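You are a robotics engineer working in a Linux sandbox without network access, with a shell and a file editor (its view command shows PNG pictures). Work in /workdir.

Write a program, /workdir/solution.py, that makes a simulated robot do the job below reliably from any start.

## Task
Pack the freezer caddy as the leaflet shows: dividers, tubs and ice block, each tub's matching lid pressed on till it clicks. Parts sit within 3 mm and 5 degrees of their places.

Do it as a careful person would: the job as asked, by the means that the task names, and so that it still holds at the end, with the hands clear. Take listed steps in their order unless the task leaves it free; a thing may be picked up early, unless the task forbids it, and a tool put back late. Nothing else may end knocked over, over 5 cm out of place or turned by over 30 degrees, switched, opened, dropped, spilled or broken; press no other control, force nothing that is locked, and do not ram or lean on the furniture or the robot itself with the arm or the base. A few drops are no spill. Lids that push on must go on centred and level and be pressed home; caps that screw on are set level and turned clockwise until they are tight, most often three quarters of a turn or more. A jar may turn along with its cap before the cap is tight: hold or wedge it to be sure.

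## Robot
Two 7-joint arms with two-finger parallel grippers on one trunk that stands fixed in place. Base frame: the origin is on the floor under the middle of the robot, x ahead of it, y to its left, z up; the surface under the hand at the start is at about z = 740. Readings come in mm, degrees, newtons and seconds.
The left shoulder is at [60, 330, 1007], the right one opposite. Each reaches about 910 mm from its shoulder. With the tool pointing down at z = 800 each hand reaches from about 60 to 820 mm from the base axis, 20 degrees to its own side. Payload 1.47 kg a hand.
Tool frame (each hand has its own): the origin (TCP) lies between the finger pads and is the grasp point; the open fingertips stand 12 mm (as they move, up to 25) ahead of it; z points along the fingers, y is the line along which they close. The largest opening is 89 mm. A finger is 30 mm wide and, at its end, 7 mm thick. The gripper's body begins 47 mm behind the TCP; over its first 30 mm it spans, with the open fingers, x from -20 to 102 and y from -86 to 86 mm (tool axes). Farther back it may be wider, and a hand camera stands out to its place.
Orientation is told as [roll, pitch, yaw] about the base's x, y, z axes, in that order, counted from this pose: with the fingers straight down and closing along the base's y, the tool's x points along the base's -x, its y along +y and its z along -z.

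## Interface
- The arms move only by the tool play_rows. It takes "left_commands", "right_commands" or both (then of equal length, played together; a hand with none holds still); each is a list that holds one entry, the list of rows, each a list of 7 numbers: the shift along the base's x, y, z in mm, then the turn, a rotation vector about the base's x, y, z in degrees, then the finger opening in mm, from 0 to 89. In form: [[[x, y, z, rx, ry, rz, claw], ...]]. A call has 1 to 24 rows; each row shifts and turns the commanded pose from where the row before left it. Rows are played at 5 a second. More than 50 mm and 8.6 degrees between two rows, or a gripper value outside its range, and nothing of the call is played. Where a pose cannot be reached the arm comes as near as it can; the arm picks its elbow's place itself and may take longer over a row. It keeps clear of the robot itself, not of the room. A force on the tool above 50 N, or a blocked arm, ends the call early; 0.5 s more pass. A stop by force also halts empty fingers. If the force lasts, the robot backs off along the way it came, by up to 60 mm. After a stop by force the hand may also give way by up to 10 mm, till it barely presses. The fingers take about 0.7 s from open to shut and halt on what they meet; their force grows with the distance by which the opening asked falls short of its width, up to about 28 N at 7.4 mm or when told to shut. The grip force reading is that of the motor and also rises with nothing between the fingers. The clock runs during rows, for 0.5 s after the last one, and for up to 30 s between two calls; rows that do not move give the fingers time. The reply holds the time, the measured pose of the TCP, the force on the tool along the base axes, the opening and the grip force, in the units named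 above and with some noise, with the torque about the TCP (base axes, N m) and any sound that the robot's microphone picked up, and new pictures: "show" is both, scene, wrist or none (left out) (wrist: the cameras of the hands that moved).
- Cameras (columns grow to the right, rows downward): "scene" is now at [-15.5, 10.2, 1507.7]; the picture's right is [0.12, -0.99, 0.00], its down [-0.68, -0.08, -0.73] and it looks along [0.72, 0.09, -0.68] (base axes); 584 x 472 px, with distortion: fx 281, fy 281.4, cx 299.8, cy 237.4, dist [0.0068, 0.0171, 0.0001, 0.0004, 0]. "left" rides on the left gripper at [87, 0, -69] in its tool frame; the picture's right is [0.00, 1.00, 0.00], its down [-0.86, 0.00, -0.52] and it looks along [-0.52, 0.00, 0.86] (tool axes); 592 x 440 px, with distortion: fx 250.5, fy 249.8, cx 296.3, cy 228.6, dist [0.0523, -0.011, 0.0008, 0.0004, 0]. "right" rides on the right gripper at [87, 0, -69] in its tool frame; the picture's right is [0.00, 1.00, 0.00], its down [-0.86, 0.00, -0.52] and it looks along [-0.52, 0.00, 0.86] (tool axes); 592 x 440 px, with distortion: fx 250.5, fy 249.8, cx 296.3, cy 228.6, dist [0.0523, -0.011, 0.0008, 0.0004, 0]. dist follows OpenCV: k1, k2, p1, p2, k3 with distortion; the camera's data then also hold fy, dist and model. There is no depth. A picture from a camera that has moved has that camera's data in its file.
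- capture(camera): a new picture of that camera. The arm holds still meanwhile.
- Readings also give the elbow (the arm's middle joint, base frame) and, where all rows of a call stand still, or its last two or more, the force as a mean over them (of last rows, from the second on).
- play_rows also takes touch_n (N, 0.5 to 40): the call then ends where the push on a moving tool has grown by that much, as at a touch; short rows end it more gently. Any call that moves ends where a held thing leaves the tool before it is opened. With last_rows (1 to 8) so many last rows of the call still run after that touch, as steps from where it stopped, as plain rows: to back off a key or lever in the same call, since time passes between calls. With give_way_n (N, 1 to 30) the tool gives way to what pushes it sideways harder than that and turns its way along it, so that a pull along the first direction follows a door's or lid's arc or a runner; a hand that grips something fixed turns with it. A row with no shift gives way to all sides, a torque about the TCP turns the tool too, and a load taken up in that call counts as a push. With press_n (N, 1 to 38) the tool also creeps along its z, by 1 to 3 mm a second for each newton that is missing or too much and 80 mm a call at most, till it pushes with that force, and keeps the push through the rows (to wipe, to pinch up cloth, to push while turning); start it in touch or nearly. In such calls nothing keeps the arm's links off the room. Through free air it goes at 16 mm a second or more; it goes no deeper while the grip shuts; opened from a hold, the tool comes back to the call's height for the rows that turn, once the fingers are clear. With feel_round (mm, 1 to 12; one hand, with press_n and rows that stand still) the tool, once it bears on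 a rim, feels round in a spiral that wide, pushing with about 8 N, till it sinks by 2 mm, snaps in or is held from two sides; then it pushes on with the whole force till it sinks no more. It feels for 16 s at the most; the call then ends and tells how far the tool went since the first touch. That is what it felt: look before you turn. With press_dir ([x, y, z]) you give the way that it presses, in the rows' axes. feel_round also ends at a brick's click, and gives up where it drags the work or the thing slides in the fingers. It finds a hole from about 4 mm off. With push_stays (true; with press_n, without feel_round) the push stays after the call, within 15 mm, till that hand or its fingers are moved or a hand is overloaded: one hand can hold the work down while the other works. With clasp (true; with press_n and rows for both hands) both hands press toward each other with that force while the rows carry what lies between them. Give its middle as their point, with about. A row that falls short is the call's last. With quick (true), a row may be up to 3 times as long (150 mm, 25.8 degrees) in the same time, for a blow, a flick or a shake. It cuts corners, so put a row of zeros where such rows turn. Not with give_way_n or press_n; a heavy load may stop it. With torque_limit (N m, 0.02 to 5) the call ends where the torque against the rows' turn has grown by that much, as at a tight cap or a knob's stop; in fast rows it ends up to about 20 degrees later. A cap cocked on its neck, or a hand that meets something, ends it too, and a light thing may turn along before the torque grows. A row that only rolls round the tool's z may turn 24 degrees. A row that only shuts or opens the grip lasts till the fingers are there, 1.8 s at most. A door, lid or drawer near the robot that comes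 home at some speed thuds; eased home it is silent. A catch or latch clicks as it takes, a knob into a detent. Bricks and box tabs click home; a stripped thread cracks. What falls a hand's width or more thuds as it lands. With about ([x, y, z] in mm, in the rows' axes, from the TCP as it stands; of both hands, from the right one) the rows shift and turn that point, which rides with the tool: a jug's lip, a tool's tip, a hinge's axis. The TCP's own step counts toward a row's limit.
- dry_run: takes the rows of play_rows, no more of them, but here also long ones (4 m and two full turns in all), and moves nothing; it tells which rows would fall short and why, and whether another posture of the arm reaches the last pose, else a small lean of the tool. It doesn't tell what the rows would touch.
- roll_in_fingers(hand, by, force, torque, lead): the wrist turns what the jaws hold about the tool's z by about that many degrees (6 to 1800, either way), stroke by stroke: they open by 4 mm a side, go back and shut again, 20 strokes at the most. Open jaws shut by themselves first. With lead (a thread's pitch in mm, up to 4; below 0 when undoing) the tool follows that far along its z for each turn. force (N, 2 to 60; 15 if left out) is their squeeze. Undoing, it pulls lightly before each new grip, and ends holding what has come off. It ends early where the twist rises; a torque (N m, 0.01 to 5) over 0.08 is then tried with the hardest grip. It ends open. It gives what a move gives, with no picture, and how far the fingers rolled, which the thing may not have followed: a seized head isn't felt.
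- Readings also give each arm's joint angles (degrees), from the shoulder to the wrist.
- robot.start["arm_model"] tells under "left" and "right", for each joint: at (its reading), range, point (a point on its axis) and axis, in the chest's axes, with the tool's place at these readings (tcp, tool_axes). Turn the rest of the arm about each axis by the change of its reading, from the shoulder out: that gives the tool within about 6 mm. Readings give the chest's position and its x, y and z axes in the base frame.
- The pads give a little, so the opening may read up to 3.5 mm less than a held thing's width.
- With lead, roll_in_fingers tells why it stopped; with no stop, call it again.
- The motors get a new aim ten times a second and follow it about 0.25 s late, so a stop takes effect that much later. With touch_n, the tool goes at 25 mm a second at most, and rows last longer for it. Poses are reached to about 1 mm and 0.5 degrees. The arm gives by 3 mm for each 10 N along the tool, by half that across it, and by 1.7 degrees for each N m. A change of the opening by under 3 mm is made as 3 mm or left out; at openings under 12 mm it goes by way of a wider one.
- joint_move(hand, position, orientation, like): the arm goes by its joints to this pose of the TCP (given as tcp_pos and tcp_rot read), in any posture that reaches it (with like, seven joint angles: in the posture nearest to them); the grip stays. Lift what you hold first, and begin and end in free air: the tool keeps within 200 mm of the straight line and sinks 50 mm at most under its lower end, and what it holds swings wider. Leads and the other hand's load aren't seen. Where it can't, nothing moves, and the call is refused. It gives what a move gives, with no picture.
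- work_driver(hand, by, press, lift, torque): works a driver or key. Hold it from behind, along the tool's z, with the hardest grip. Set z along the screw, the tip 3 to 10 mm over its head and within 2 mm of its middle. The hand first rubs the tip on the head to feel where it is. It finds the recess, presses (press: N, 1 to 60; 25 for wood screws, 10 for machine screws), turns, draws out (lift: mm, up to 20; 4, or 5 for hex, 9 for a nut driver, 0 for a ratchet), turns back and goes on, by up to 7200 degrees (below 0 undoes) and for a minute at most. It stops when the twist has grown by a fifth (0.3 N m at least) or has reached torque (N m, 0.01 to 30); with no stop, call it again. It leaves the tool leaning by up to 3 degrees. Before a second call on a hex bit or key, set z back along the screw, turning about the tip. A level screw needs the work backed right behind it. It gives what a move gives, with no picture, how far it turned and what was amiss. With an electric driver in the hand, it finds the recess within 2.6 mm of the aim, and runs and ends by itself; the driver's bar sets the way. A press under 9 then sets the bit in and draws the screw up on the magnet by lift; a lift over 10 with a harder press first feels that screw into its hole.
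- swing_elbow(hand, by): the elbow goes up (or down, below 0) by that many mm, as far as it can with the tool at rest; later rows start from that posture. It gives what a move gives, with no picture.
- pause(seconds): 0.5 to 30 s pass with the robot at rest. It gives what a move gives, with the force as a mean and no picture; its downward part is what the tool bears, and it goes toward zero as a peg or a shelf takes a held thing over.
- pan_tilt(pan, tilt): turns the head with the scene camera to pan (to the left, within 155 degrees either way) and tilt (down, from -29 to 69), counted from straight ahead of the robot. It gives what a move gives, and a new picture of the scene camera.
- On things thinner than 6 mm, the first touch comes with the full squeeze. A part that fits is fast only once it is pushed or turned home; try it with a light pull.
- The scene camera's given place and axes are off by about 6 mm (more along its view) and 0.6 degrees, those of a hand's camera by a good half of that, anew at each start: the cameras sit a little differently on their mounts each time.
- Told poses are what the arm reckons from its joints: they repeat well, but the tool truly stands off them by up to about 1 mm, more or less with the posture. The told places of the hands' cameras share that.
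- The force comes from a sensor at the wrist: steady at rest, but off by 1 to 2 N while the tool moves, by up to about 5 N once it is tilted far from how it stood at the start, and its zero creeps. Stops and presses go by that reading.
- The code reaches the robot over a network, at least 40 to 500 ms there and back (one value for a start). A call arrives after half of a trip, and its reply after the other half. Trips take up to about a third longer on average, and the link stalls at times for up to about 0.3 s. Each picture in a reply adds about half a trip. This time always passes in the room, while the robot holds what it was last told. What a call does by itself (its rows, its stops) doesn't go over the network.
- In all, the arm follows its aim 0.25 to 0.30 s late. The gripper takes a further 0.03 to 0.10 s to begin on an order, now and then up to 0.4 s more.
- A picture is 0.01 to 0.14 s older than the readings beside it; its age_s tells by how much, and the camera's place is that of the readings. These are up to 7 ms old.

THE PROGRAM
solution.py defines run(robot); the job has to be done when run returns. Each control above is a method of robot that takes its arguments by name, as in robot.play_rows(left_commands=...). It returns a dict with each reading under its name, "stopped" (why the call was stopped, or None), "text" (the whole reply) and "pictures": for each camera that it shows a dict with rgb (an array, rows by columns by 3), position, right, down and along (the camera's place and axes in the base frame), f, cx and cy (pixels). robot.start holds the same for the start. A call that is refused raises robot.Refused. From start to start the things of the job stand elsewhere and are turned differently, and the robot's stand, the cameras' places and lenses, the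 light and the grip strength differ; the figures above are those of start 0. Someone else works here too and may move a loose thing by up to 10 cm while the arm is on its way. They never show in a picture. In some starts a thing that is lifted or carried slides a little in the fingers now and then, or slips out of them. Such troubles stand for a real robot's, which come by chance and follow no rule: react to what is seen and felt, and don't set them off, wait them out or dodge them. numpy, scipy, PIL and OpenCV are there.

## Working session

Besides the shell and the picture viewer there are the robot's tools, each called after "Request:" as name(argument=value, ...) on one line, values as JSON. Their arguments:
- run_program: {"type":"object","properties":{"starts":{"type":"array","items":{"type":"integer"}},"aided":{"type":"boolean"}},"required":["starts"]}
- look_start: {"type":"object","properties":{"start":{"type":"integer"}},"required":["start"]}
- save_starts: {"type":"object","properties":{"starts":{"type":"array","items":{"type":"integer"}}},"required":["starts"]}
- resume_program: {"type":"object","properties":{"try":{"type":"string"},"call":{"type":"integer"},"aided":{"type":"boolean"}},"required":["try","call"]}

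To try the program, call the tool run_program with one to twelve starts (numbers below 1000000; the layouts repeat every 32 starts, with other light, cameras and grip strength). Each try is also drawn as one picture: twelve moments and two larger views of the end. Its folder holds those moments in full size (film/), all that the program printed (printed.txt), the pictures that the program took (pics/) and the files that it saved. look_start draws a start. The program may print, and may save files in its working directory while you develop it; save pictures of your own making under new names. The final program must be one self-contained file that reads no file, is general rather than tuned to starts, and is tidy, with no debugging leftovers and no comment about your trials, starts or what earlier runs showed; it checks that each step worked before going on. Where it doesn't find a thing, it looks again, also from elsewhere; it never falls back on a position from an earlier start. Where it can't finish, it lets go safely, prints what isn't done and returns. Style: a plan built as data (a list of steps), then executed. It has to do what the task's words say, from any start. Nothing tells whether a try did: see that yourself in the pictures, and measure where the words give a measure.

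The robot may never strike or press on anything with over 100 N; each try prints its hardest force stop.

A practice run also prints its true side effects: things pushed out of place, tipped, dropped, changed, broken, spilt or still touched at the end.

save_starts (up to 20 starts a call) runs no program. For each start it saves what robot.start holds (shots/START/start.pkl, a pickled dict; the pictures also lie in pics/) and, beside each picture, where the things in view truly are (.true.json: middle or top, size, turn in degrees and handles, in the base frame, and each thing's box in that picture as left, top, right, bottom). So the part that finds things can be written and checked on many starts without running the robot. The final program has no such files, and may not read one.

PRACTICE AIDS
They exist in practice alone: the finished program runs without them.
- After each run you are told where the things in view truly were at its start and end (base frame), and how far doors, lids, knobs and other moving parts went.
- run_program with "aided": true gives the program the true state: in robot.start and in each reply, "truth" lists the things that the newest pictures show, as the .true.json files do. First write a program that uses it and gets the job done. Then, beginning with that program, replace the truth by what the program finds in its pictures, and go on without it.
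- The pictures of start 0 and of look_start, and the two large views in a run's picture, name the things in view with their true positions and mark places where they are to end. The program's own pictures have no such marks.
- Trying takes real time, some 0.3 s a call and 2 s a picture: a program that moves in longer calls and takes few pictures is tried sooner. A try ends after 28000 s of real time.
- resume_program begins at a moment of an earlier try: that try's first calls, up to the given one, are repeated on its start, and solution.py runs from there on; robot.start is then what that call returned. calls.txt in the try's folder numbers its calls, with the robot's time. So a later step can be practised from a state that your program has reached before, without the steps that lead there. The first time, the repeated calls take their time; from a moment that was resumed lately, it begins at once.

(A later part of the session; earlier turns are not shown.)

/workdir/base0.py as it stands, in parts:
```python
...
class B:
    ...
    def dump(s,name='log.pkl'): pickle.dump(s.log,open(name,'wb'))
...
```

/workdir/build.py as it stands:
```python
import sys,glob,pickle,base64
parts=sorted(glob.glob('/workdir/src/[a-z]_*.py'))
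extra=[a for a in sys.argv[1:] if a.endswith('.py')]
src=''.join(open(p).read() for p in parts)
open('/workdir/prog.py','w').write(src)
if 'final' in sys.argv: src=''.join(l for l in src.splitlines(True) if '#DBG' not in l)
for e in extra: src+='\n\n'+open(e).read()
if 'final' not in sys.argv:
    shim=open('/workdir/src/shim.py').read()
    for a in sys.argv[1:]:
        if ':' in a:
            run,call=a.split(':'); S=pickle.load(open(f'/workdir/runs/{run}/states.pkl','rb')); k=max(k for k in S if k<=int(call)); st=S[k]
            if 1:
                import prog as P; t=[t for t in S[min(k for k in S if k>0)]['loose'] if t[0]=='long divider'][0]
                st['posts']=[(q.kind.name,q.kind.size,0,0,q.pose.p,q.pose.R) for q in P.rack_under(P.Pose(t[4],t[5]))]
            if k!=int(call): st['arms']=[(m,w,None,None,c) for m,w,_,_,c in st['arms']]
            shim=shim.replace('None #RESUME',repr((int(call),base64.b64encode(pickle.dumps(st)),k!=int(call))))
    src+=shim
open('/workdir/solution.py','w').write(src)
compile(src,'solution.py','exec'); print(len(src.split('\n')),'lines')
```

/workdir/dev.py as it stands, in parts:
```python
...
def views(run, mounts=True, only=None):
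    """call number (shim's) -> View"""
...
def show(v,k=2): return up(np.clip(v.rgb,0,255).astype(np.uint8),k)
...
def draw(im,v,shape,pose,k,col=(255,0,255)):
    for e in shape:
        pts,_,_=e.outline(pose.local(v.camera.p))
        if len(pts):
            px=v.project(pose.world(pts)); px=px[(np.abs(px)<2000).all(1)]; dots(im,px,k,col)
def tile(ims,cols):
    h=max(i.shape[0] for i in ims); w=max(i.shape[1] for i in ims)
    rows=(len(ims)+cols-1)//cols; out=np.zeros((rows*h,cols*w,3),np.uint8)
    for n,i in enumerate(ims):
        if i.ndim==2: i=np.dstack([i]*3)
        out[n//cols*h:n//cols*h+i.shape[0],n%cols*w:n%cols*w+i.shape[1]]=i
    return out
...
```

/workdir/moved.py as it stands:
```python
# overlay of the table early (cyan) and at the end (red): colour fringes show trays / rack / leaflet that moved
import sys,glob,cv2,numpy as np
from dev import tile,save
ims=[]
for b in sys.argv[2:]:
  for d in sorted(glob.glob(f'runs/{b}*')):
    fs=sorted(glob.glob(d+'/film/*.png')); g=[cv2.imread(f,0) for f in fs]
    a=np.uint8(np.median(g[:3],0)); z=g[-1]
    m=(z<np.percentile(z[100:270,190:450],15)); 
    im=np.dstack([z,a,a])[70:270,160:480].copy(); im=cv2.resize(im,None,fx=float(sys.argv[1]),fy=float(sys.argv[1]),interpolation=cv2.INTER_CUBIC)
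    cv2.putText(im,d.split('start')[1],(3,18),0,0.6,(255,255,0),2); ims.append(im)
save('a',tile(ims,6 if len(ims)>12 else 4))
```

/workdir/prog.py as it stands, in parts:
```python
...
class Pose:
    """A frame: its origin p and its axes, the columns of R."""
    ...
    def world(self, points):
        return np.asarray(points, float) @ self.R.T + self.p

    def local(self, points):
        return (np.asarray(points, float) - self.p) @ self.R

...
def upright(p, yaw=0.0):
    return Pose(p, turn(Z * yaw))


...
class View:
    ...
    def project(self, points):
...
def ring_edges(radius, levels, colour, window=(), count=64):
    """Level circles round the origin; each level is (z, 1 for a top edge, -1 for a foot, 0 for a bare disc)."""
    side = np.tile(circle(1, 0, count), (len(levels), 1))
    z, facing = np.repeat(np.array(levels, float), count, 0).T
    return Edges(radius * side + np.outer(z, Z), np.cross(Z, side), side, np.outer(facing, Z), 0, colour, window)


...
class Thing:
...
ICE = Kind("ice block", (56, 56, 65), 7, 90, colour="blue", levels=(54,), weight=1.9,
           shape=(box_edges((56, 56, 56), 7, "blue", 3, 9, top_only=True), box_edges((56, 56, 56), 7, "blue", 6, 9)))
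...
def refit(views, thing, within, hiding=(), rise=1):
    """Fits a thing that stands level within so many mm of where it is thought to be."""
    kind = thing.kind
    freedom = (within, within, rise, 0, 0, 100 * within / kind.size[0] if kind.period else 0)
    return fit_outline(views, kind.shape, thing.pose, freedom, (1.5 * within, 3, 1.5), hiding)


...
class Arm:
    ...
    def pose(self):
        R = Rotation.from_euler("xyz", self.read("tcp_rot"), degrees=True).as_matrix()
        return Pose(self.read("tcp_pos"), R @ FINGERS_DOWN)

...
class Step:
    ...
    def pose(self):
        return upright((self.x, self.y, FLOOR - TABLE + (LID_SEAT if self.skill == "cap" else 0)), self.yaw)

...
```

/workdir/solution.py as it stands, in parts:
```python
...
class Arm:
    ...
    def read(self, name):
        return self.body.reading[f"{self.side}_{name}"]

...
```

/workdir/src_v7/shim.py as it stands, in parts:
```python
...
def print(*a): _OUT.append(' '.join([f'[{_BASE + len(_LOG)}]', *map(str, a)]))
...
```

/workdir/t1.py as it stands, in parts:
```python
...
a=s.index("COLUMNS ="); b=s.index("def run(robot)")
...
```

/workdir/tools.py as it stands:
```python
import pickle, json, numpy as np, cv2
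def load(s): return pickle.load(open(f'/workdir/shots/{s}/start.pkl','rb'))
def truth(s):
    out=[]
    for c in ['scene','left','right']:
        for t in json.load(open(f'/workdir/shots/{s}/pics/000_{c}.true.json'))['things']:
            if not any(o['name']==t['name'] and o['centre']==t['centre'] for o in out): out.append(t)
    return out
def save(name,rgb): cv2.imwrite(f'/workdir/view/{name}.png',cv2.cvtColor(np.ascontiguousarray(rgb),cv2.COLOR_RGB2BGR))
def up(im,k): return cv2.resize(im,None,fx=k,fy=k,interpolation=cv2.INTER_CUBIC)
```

```bash
cd /workdir && cat > m65.py <<'E'
import sys,re,pickle,glob
from dev import *
rows=[]
for d in sorted(glob.glob('runs/038*')+glob.glob('runs/037*')):
    run=d[5:]; S=pickle.load(open(d+'/states.pkl','rb')); c=S[max(S)]['caddy']; cp=Pose(c[4],c[5]); jobs=[]
    for t in open(d+'/out.txt'):
        m=re.search(r'STEP (\d+) the (.*) at (-?\d+), (-?\d+)',t)
        if m: k=int(m[1]); name=m[2]
        if 'OFF [' in t and 'ice' in name: jobs.append((int(re.match(r'\[(\d+)\]',t)[1]),k,np.float64(re.search(r'OFF \[(.*)\]',t)[1].split())))
    V=views(run,only={j[0] for j in jobs})
    for n,k,off in jobs: rows.append((run,n,k,off,cp,V[n]))
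pickle.dump(rows,open('/tmp/m65.pkl','wb'))
ims=[]
for run,n,k,off,cp,v in [r for r in rows if r[0][-3:] in('152','157','148')]:
    f=refit([v],Thing(ICE,cp@upright((106,-36,4),0)),4); im=show(v,4); draw(im,v,ICE.shape,f.pose,4)
    c=np.int32(v.project(f.pose.world(Z*50))*4); im=np.pad(im,((300,300),(300,300),(0,0))); ims.append(im[c[1]+70:c[1]+530,c[0]+70:c[0]+530]); print(run,n,k,off,f.support)
cv2.imwrite('view/a.png',tile(ims,3)[...,::-1])
E
python3 m65.py
```

```text
038_start148 516 18 [ 0.37  0.3  -0.55  0.68] 0.7530864197530864
038_start148 531 20 [ 0.68  0.49 -1.27  0.59] 1.0
038_start152 507 18 [-1.08  0.08 -1.82 -0.14] 0.8395061728395061
038_start152 512 20 [-1.58  0.35 -0.58 -0.04] 0.9318181818181818
038_start157 575 18 [ 0.17  0.93 -0.95 -0.27] 0.7530864197530864
038_start157 580 20 [ 0.88  0.77 -1.47 -0.28] 0.6764705882352942
```

View /workdir/view/a.png

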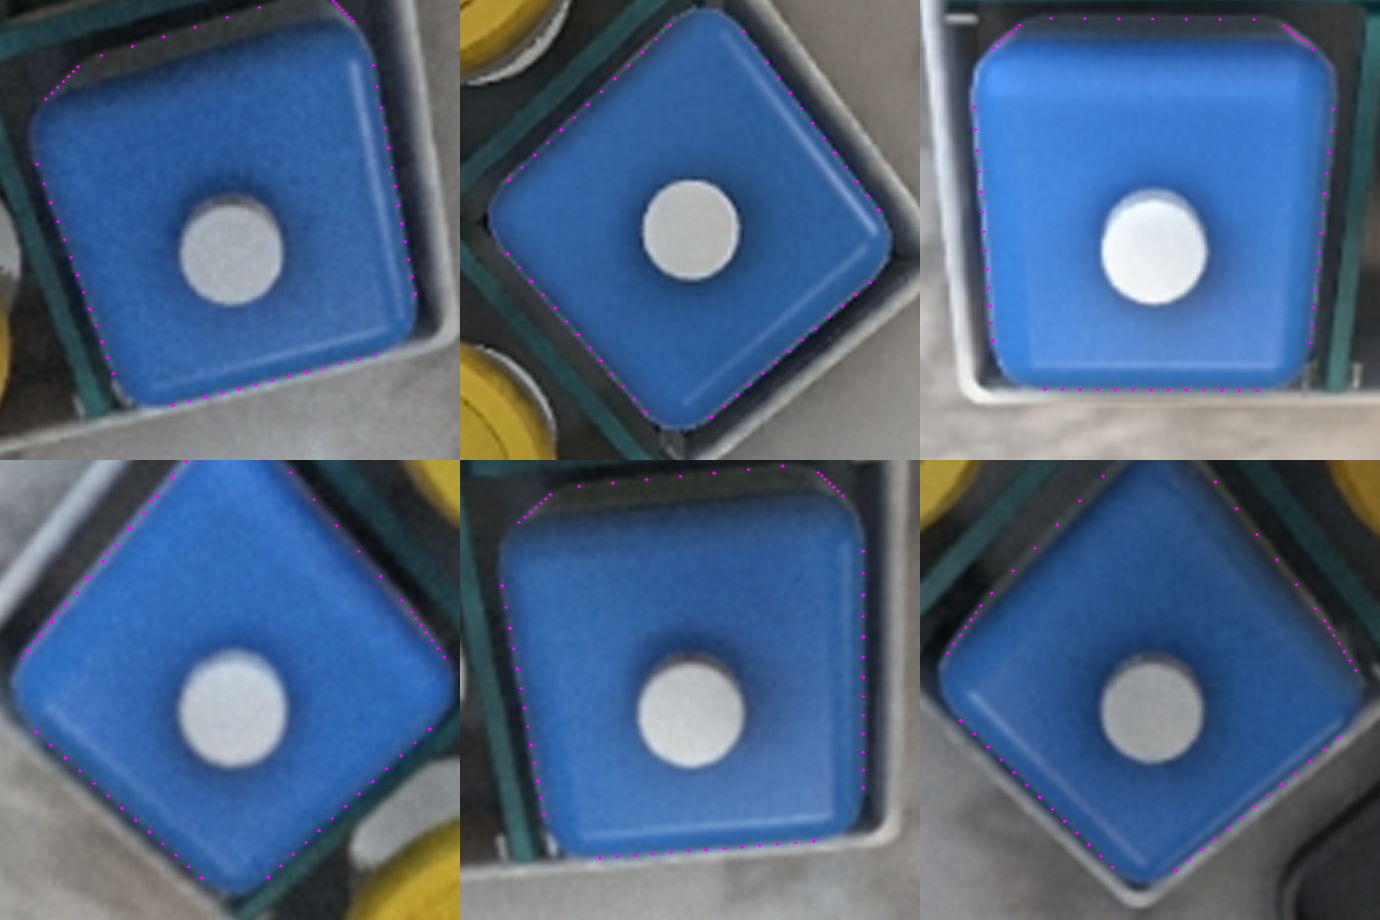

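```bash
cd /workdir && cat > m66.py <<'E'
import pickle
from dev import *
rows=pickle.load(open('/tmp/m65.pkl','rb'))
T={}
for b in ('037','038'):
    for l in open(f'e{b}.txt'):
        v=l.split(); T[f'{b}_start{v[0]}']=np.float64(v[1:])
def cap(r,z,n): return ring_edges(r,[(z,0)],'white',count=n)
M={'cap24':ICE.shape+(cap(8,65,24),),'cap48':ICE.shape+(cap(8,65,48),),'top+cap':(ICE.shape[0],cap(8,65,24)),'caponly':(cap(8,65,24),),'top':ICE.shape[:1]}
R={k:{} for k in ['now',*M]}
for run,n,k,off,cp,v in rows:
    place=cp@upright((106,-36,4),0); f0=refit([v],Thing(ICE,place),4)
    R['now'].setdefault(run,{})[k]=np.r_[off[:3],f0.support]
    for name,shape in M.items():
        f=refit([v],Thing(replace(ICE,shape=shape),place),4); R[name].setdefault(run,{})[k]=np.r_[off[:3]+(f.change-f0.change)[:3],f.support]
cps={r[0]:r[4] for r in rows}
for name,D in R.items():
    e=[];d=[]
    for run,x in D.items():
        t=T[run]; c=upright((*t[:2],0),t[2]); q=np.array([c.local(np.r_[p,0])[:2] for p in t[3:].reshape(-1,2)])
        if (c.R[:,0]@cps[run].R[:,0])<0: q=-q
        q=q-(106,-36); q=q[np.argmin(np.linalg.norm(q,axis=1))]
        if np.linalg.norm(q)>5: continue
        e.append(np.r_[x[18][:2]-q,x[20][:2]-q,x[20][2:]]); d.append((x[20]-x[18])[:2])
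    print('%-8s'%name,len(e),'err',np.mean(e,0),np.std(e,0)[:4],'diff',np.mean(d,0),np.std(d,0), D['038_start152'][20])
E
python3 m66.py
```

```text
now      24 err [ 0.09 -0.2   0.39 -0.05 -0.96  0.86] [0.76 0.82 0.6  0.68] diff [0.3  0.15] [0.73 0.53] [-1.58  0.35 -0.58  0.93]
cap24    24 err [ 0.1  -0.05  0.27  0.1  -0.7   0.84] [0.76 0.81 0.59 0.69] diff [0.17 0.15] [0.68 0.47] [-1.72  0.32 -0.49  0.85]
cap48    24 err [ 0.11  0.08  0.12  0.24 -0.43  0.86] [0.76 0.81 0.61 0.73] diff [0.01 0.16] [0.65 0.42] [-1.84  0.28 -0.39  0.83]
top+cap  24 err [ 0.13  0.14  0.07  0.27 -0.2   0.97] [0.76 0.83 0.58 0.74] diff [-0.06  0.12] [0.6  0.38] [-2.01  0.17  0.01  0.9 ]
caponly  24 err [ 0.22  0.39 -0.2   0.48  0.05  0.96] [0.85 0.86 0.52 0.78] diff [-0.42  0.09] [0.67 0.49] [-2.46 -0.22  0.44  0.83]
top      24 err [ 0.1  -0.09  0.23  0.1  -0.42  1.  ] [0.75 0.82 0.56 0.69] diff [0.14 0.19] [0.65 0.39] [-1.83  0.25 -0.11  1.  ]
```

```bash
cd /workdir && python3 moved.py 1.2 038 | tail -3
```

```text
(no output)
```

View /workdir/view/a.png

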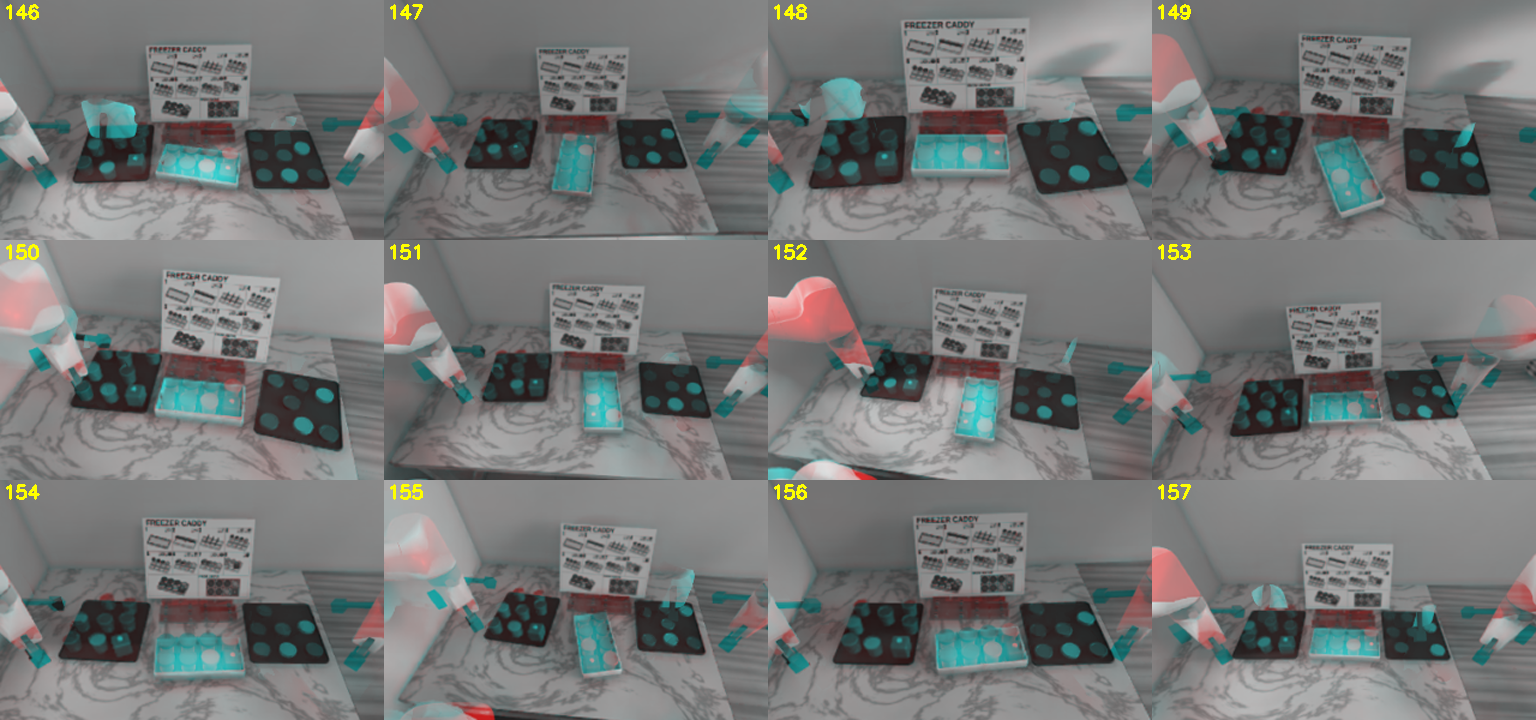

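View /workdir/runs/038_start154/film.png

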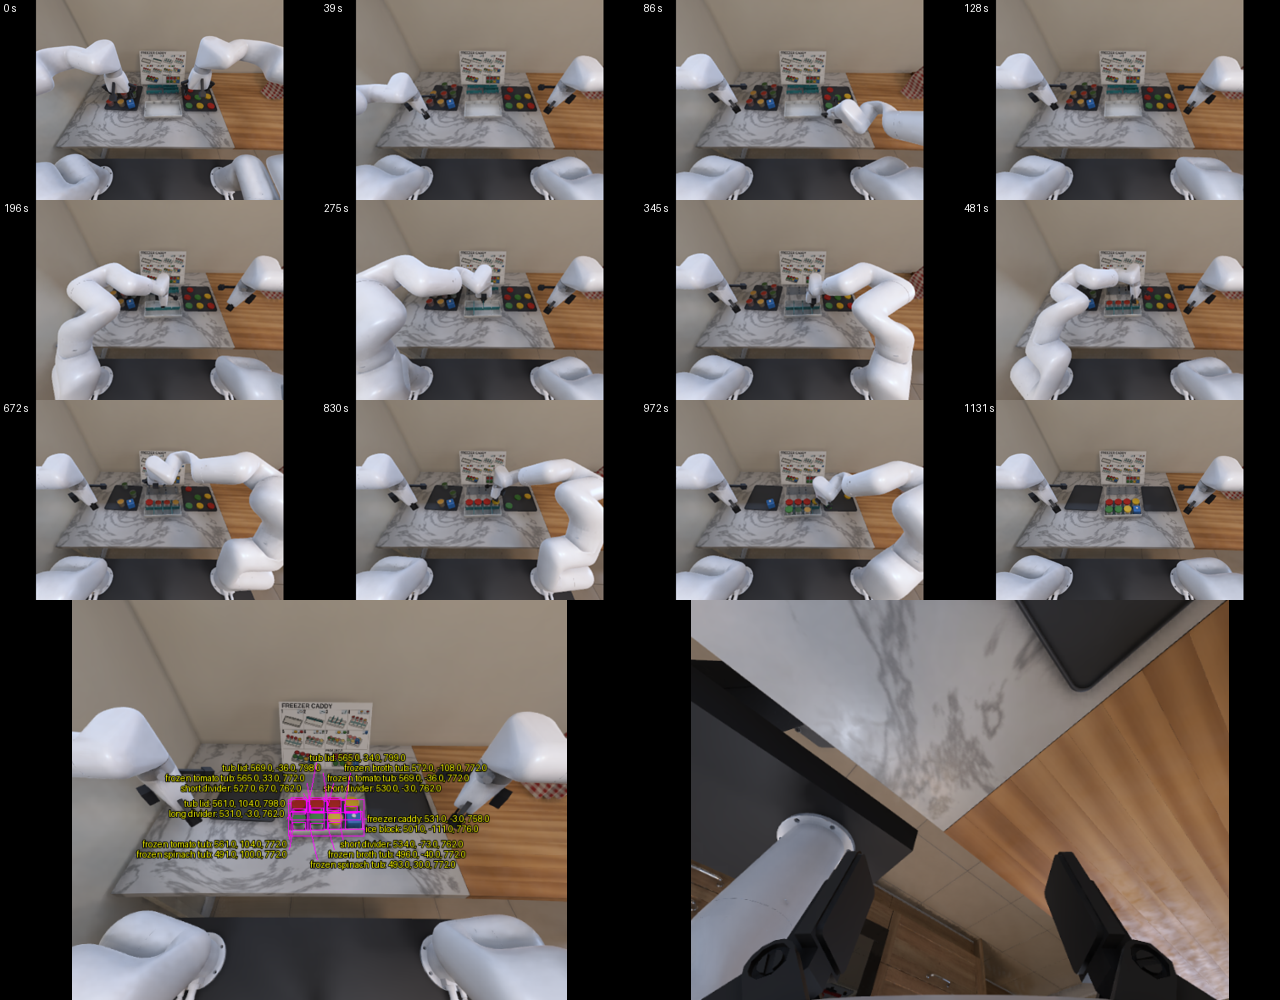

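```bash
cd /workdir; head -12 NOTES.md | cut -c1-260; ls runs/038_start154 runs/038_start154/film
```

```text
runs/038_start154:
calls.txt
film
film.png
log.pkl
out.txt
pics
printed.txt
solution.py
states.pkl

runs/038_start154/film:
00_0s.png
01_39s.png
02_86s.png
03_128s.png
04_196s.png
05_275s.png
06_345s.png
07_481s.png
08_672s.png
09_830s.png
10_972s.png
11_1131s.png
```

```bash
cd /workdir && python3 build.py final && awk 'length>120' solution.py | wc -l && python3 unused.py; grep -n "DBG\|truth\|open(\|pickle\|shim" solution.py; grep -n "print(" solution.py; cat src/a_geometry.py
```

```text
1882 lines
0
def run 1870
def slot 1774
def stand 1782
def cap 1788
def check 1802
['print(f"Trouble with {step}: {trouble}")', 'print(f"Stopped: {trouble}")', 'print("Not done: " + "; ".join(left) if left else "The caddy is packed.")']
1834:                print(f"Trouble with {step}: {trouble}")
1876:        print(f"Stopped: {trouble}")
1881:    print("Not done: " + "; ".join(left) if left else "The caddy is packed.")
"""Packs the freezer caddy as its leaflet shows: dividers, tubs, lids and ice block.

Lengths are in mm, angles in degrees and forces in N.
"""
import itertools
from collections import Counter
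from contextlib import suppress
from dataclasses import dataclass, replace
from functools import cached_property, lru_cache

import cv2
import numpy as np
from scipy.optimize import least_squares, minimize
from scipy.spatial import cKDTree
from scipy.spatial.transform import Rotation

# ---------------------------------------------------------------- geometry

X, Y, Z = np.eye(3)
NOTHING = np.zeros((0, 3))
FINGERS_DOWN = np.diag([-1.0, 1.0, -1.0])
CAMERA_IN_TOOL = np.array([87.0, 0.0, -69.0])
CAMERA_TILT = 31.0              # tilt of the tool at which its camera looks straight down
TABLE = 740.0
FLOOR = TABLE + 4.0             # inside the trays, the rack and the caddy
CLEAR = TABLE + 78.0            # above everything that stands on the table
HIGH = TABLE + 145.0            # also above what may have fallen onto the caddy


class Trouble(Exception):
    """A step did not go as it should."""


class FellShort(Trouble):
    """An arm did not get to the pose that it was sent to."""


def turn(vector):
    """The matrix of a rotation vector."""
    return cv2.Rodrigues(np.radians(np.asarray(vector, float)))[0]


def turn_vector(matrix):
    return Rotation.from_matrix(matrix).as_rotvec(degrees=True)


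def unit(v):
    return v / np.maximum(np.linalg.norm(v, axis=-1, keepdims=True), 1e-9)


def wrap(angle, period=360.0):
    return (angle + period / 2) % period - period / 2


def heading(v):
    return float(np.degrees(np.arctan2(v[1], v[0])))


def lean(direction):
    """The angle between a direction and straight up."""
    return float(np.degrees(np.arccos(np.clip(direction[2], -1, 1))))


def flat_distance(a, b):
    return float(np.hypot(a[0] - b[0], a[1] - b[1]))


class Pose:
    """A frame: its origin p and its axes, the columns of R."""

    def __init__(self, p=(0, 0, 0), R=np.eye(3)):
        self.p, self.R = np.array(p, float), np.array(R, float)

    def __matmul__(self, other):
        return Pose(self.world(other.p), self.R @ other.R)

    def inverse(self):
        return Pose(-self.p @ self.R, self.R.T)

    def world(self, points):
        return np.asarray(points, float) @ self.R.T + self.p

    def local(self, points):
        return (np.asarray(points, float) - self.p) @ self.R

    def shifted(self, by):
        return Pose(self.p + by, self.R)

    def nudged(self, x):
        """Shifted by x[:3] and turned by x[3:], both in its own axes."""
        return self @ Pose(x[:3], turn(x[3:]))

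    @property
    def yaw(self):
        return heading(self.R[:, 0])


def upright(p, yaw=0.0):
    return Pose(p, turn(Z * yaw))


def tool_axes(yaw, tilt=0.0):
    """Fingers down, turned by yaw, with the camera's side raised by tilt."""
    return turn(Z * yaw) @ turn(Y * tilt) @ FINGERS_DOWN


def camera_over(point, yaw, tilt=CAMERA_TILT):
    """The tool pose that brings the hand's camera to this point."""
    R = tool_axes(yaw, tilt)
    return Pose(point - R @ CAMERA_IN_TOOL, R)


def fingertip(gap):
    """How far the fingertips stand ahead of the TCP; they ride on 55 mm links."""
    return float(np.sqrt(55.0 ** 2 - (gap / 2 - 9.0) ** 2) - 29.75)


def corners(xs, ys, zs):
    return np.array(list(itertools.product(xs, ys, zs)), float)


def circle(radius, z=0.0, count=24):
    a = np.arange(count) * 2 * np.pi / count
    return np.c_[radius * np.cos(a), radius * np.sin(a), np.full(count, float(z))]


def circles(*radii):
    return np.concatenate([circle(radius) for radius in radii])


def gripper_hulls(gap):
    """Convex pieces of the gripper, in the tool frame."""
    tip, half = fingertip(gap), gap / 2
    finger = [corners((-15, 15), (half, half + 7), (tip, tip - 39)),
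              corners((-9, 9), (half, half + 13), (tip - 7, tip - 40)),
              np.r_[corners((-15, 15), (half + 3, half + 18), (tip - 37,)),
                    corners((-15, 15), (14, half + 48), (tip - 72,))]]
    return finger + [hull * (1, -1, 1) for hull in finger] + [corners((-24, 24), (-50, 50), (-43, -80))]
```

```bash
cd /workdir && cat src/e_pinches.py; cat src/shim.py
```

```text
# ---------------------------------------------------------------- grips for parts that have fallen

MEETING_POINT = np.array([440.0, 0.0, 1000.0])
COLLISION = 3.4                 # the room_cost of fingers that pass within 1.5 mm of something


@dataclass
class Pinch:
    """A grip from any side."""
    hold: Pose                  # the tool's pose in the thing's frame
    width: float
    depth: float                # of the fingertips beyond the line along which they close
    cost: float
    stands_it_up: bool          # whether the thing can be set upright on the table from this grip


def pinch_lines(kind):
    """Lines along which the fingers can close on a part: the middle, direction and length of each."""
    if kind in DIVIDERS:
        xs = np.linspace(-145, 145, 13) if kind is LONG else np.linspace(-78, 78, 9)
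        return [((x, 0, z), across, width) for x in xs for z, across, width in ((18, Z, 36), (9, Y, 4), (27, Y, 4))]
    if kind is CADDY:
        return [(middle, Y, 4) for middle in corners((-105, -35, 35, 105), (-72, 72), (30,))]
    if kind is ICE:
        return [((*shift * np.cross(Z, across)[:2], z), across, 56)
                for z in (18, 46) for across in (X, Y) for shift in (-18, 0, 18)]
    levels = ((6, 60),) if kind in LIDS.values() else ((16, 50), (46, 54))
    return [((0, 0, z), across, width) for z, width in levels for across in circle(1)[:12]]


@lru_cache(maxsize=None)
def pinches(kind):
    options = []
    for middle, across, width in pinch_lines(kind):
        for angle, side, depth in itertools.product(range(0, 360, 15), (1, -1), (1.2, 4.5, 10)):
            ahead = turn(across * angle) @ (Y if across[2] else Z)
            slant = abs(ahead[0]) * (kind in DIVIDERS)
            if slant < 0.6:
                axes = np.c_[np.cross(side * across, ahead), side * across, ahead]
                hold = Pose(middle + ahead * (depth - 15 * slant - fingertip(width)), axes)
                overhang = max(0.0, abs(middle[0]) + 12 - kind.size[0] / 2) * (kind in DIVIDERS)
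                cost = (10 - depth) / 6 + 2 * slant + np.hypot(*middle[:2]) / 100 + overhang * (1 + 20 * slant) / 6
                options.append(Pinch(hold, width, depth, cost,
                                     lean(-ahead) < 35 and hold.world(gripper_points(width))[:, 2].min() > 1))
    return options


@lru_cache(maxsize=None)
def gripper_cloud(width):
    """Points all through the open gripper and its camera, in the tool frame."""
    hulls = gripper_hulls(opening_for(width)) + [corners((20, 104), (-48, 48), (-47, -90))]
    return np.concatenate([np.linspace(a, b, 6) for hull in hulls for a, b in itertools.combinations(hull, 2)])


@dataclass
class Handover:
    """The second hand's grip, and the thing's pose in the air as that hand takes it."""
    pinch: Pinch
    pose: Pose
    cost: float


def plan_handover(giver, first, taker, kind):
    """The easiest way to pass a part from the first grip to one that stands it up, or None."""
    taken, seconds, options = cKDTree(first.hold.world(gripper_cloud(first.width))), [], []
    for second in pinches(kind):
        if second.stands_it_up and first.hold.R[:, 2] @ second.hold.R[:, 2] < 0.7:
            room = taken.query(second.hold.world(gripper_cloud(second.width)), distance_upper_bound=15)[0].min()
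            if room > 5:
                seconds.append((second.cost + (max(0.0, 15 - room) / 6) ** 2, second))
    for cost, second in sorted(seconds, key=lambda entry: entry[0])[:40]:
        apart = second.hold.R[:, 2] - first.hold.R[:, 2]
        facing = Rotation.align_vectors([Y * giver.sign], [unit(apart)])[0].as_matrix()
        for angle in range(0, 360, 15):
            pose = Pose(MEETING_POINT, turn(Y * angle) @ facing) @ Pose(-(first.hold.p + second.hold.p) / 2)
            tools = (giver, pose @ first.hold), (taker, pose @ second.hold)
            strain = sum(3 * arm.strain(tool) + (lean(-tool.R[:, 2]) / 60) ** 2 for arm, tool in tools)
            dangle = max(0.0, HIGH + 20 - pose.world(kind.hull())[:, 2].min()) / 15
            options.append(Handover(second, pose, cost + strain + dangle ** 2))
    return min(options, key=lambda option: option.cost, default=None)


@dataclass
class Rescue:
    """A way to pick up a thing however it lies."""
    thing: Thing
    pose: Pose                  # the thing's, once it has settled between the pads
    arm: Arm
    pinch: Pinch
    cost: float
    blockers: list              # what has to be moved out of the fingers' way first
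    cramped: bool               # whether something that cannot be moved is in their way
    handover: Handover = None


def rescue_options(arms, thing, fixed, movable, failed):
    """All pinches from above. failed lists the tool poses at which the fingers have met something or missed."""
    floor = np.clip(thing.hull()[:, 2].min() - 1, TABLE, FLOOR)
    for pinch in pinches(thing.kind):
        for roll in (0, -6, 6) if pinch.width < 10 else (0,):
            pose = thing.pose @ Pose(R=turn(X * roll))
            tool, points = pose @ pinch.hold, gripper_points(pinch.width)
            if lean(-tool.R[:, 2]) < 62:
                crowding = room_cost(tool, points, fixed)
                rooms = [room_cost(tool, points, [other]) for other in movable]
                cost = (pinch.cost + (lean(-tool.R[:, 2]) / 25) ** 2 + (roll / 4) ** 2 + 2 * (not pinch.stands_it_up)
                        + crowding + 8 * (crowding > COLLISION) + sum(min(room, COLLISION) for room in rooms)
                        + 2 * max(0.0, floor - tool.world(points)[:, 2].min())
                        + 5 * sum(np.linalg.norm(other.p - tool.p) < 15 and abs(other.R[:, 1] @ tool.R[:, 1]) > 0.94
                                  for other in failed))
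                blockers = [other for other, room in zip(movable, rooms) if room > COLLISION]
                for arm in arms:
                    yield Rescue(thing, pose, arm, pinch, cost + reach_cost(arm, tool), blockers, crowding > COLLISION)


def plan_rescue(arms, thing, fixed, movable, failed):
    """The easiest way to pick up a thing, with a handover if the first grip cannot stand it up."""
    plans = []
    for plan in sorted(rescue_options(arms, thing, fixed, movable, failed), key=lambda plan: plan.cost)[:8]:
        if not plan.pinch.stands_it_up:
            plan.handover = plan_handover(plan.arm, plan.pinch, plan.arm.body.other(plan.arm), thing.kind)
            plan.cost += plan.handover.cost / 2 if plan.handover else np.inf
        if plan.cost < 35:
            plans.append(plan)
    if not plans:
        raise Trouble(f"the {thing.kind.name} cannot be gripped as it lies")
    print("   rescue costs", np.array([plan.cost for plan in plans])) #DBG
    return min(plans, key=lambda plan: plan.cost)


def way_out(points, shifts, margins):
    """Of the shifts, the one that best keeps the points clear of each thing by the margin given for it."""
    def crowding(shift):
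        return sum(max(0.0, margin - thing.distance(points + shift).min()) ** 2 / margin
                   for thing, margin in margins.items())

    return min(shifts, key=lambda shift: crowding(shift) + np.linalg.norm(shift) / 10)


def free_spot(load, obstacles):
    """A pose on the bare table before the robot in which the load can be put down."""
    frames = []
    for x, y, yaw in itertools.product((360, 420), range(-240, 301, 60), range(0, 360, 15)):
        R = turn(Z * yaw) @ load.lay
        hull = load.kind.hull() @ R.T
        pose = Pose(np.array([x, y, TABLE]) - [*hull.mean(0)[:2], hull[:, 2].min()], R)
        middle = np.r_[pose.world(load.kind.hull()).mean(0)[:2], TABLE + 5]
        spine = middle + np.outer(np.linspace(-0.5, 0.5, 9), R[:, 0] * (1, 1, 0)) * load.kind.size[0]
        room = min(thing.distance(spine).min() for thing in obstacles)
        frames.append((pose, (max(0.0, 80 - room) / 25) ** 2 + abs(y) / 400))
    return best_frame(load.arm, load.width, load.grasp, Pose(), frames, obstacles)[1]


# ---- development shim (not part of the final program)
import pickle as _pickle, sys as _sys, traceback as _tb, base64 as _b64
_run = run
_LOG = []
_STATES = {}
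_RESUME = None #RESUME
_BASE = _RESUME[0] if _RESUME else 0
_KINDS = {k.name: k for k in PARTS + [CADDY, TRAY, *CLOSED.values()]}
class _Proxy:
    def __init__(s, r):
        s._r = r; s.start = dict(r.start); s.Refused = r.Refused
        if _RESUME: s.start = {**_pickle.loads(_b64.b64decode(_RESUME[1]))['reading'], **s.start}
    def __getattr__(s, n):
        f = getattr(s._r, n)
        def g(**k):
            r = f(**k)
            e = {a: b for a, b in r.items() if a != 'pictures'}
            e['pictures'] = {c: {a: b for a, b in p.items() if a != 'rgb'} for c, p in (r.get('pictures') or {}).items()}
            _LOG.append((n, k, e)); return r
        return g
def _t(t): return t and (t.kind.name, t.kind.size, t.kind.corner, t.kind.wall, t.pose.p, t.pose.R)
def _u(t): return t and Thing(_KINDS.get(t[0]) or Kind(t[0], t[1], t[2], wall=t[3], colour='any' if t[0] == 'leaflet' else 'white'), Pose(t[4], t[5]))
def _state(p):
    return dict(reading={a: b for a, b in p.body.reading.items() if a not in ('pictures', 'truth')},
                arms=[(a.mount, a.white, a.aim.p, a.aim.R, a.claw) for a in p.arms], caddy=_t(p.caddy), leaflet=_t(p.leaflet),
                loose=[_t(t) for t in p.loose], trays=[_t(t) for t in p.trays], done=[PLAN.index(s) for s in p.done], unsure=p.unsure, posts=[_t(t) for t in p.rack], shifted=p.caddy_shifted)
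def _restore(p):
    s = _pickle.loads(_b64.b64decode(_RESUME[1]))
    for a, (m, w, ap, aR, c) in zip(p.arms, s['arms']):
        a.mount, a.white, a.claw = m, w, c
        if ap is not None: a.aim = Pose(ap, aR)
    p.caddy, p.leaflet, p.loose, p.trays = _u(s['caddy']), _u(s['leaflet']), [_u(t) for t in s['loose']], [_u(t) for t in s['trays']]
    p.rack, p.caddy_shifted = [_u(t) for t in s.get('posts', [])], s.get('shifted', False)
    p.done = [PLAN[i] for i in s['done']]
    p.unsure = _RESUME[2] or s.get('unsure', False)
    for a in p.arms: a.calibrated = True
_init = Packer.__init__
def _init2(self, *a):
    _init(self, *a)
    if _RESUME: _restore(self)
Packer.__init__ = _init2
_do = Packer.do
def _do2(self, step):
    _STATES[_BASE + len(_LOG)] = _state(self); print('STEP', PLAN.index(step), step); return _do(self, step)
Packer.do = _do2
_tidy = Packer.tidy
def _tidy2(self):
    _STATES[_BASE + len(_LOG)] = _state(self); return _tidy(self)
Packer.tidy = _tidy2
_look = Arm.look
def _look2(self):
    v = _look(self); _LOG[-1][2]['view'] = (self.side, self.mount, self.white); return v
Arm.look = _look2
_print = print
_OUT = []
def print(*a): _OUT.append(' '.join([f'[{_BASE + len(_LOG)}]', *map(str, a)]))
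def run(robot):
    np.set_printoptions(precision=2, suppress=True, linewidth=200)
    try: _run(_Proxy(robot))
    except Exception: print(_tb.format_exc()); _print(_tb.format_exc()[-200:])
    finally:
        _pickle.dump([('none', {}, {'pictures': {}})] * _BASE + _LOG, open('log.pkl', 'wb')); _pickle.dump(_STATES, open('states.pkl', 'wb'))
        open('out.txt', 'w').write('\n'.join(_OUT) + '\n'); _print(sum('Trouble with' in l for l in _OUT), 'troubles;', ' '.join(l[:90] for l in _OUT if 'is packed' in l or 'Stopped' in l))
```

```bash
cd /workdir && python3 -c "
import ast;s=open('solution.py').read();ast.parse(s);print(len(s))" && python3 -m pyflakes solution.py 2>&1 | head -5; cp solution.py final_v1.py
```

```text
90102
python3.13: No module named pyflakes
```

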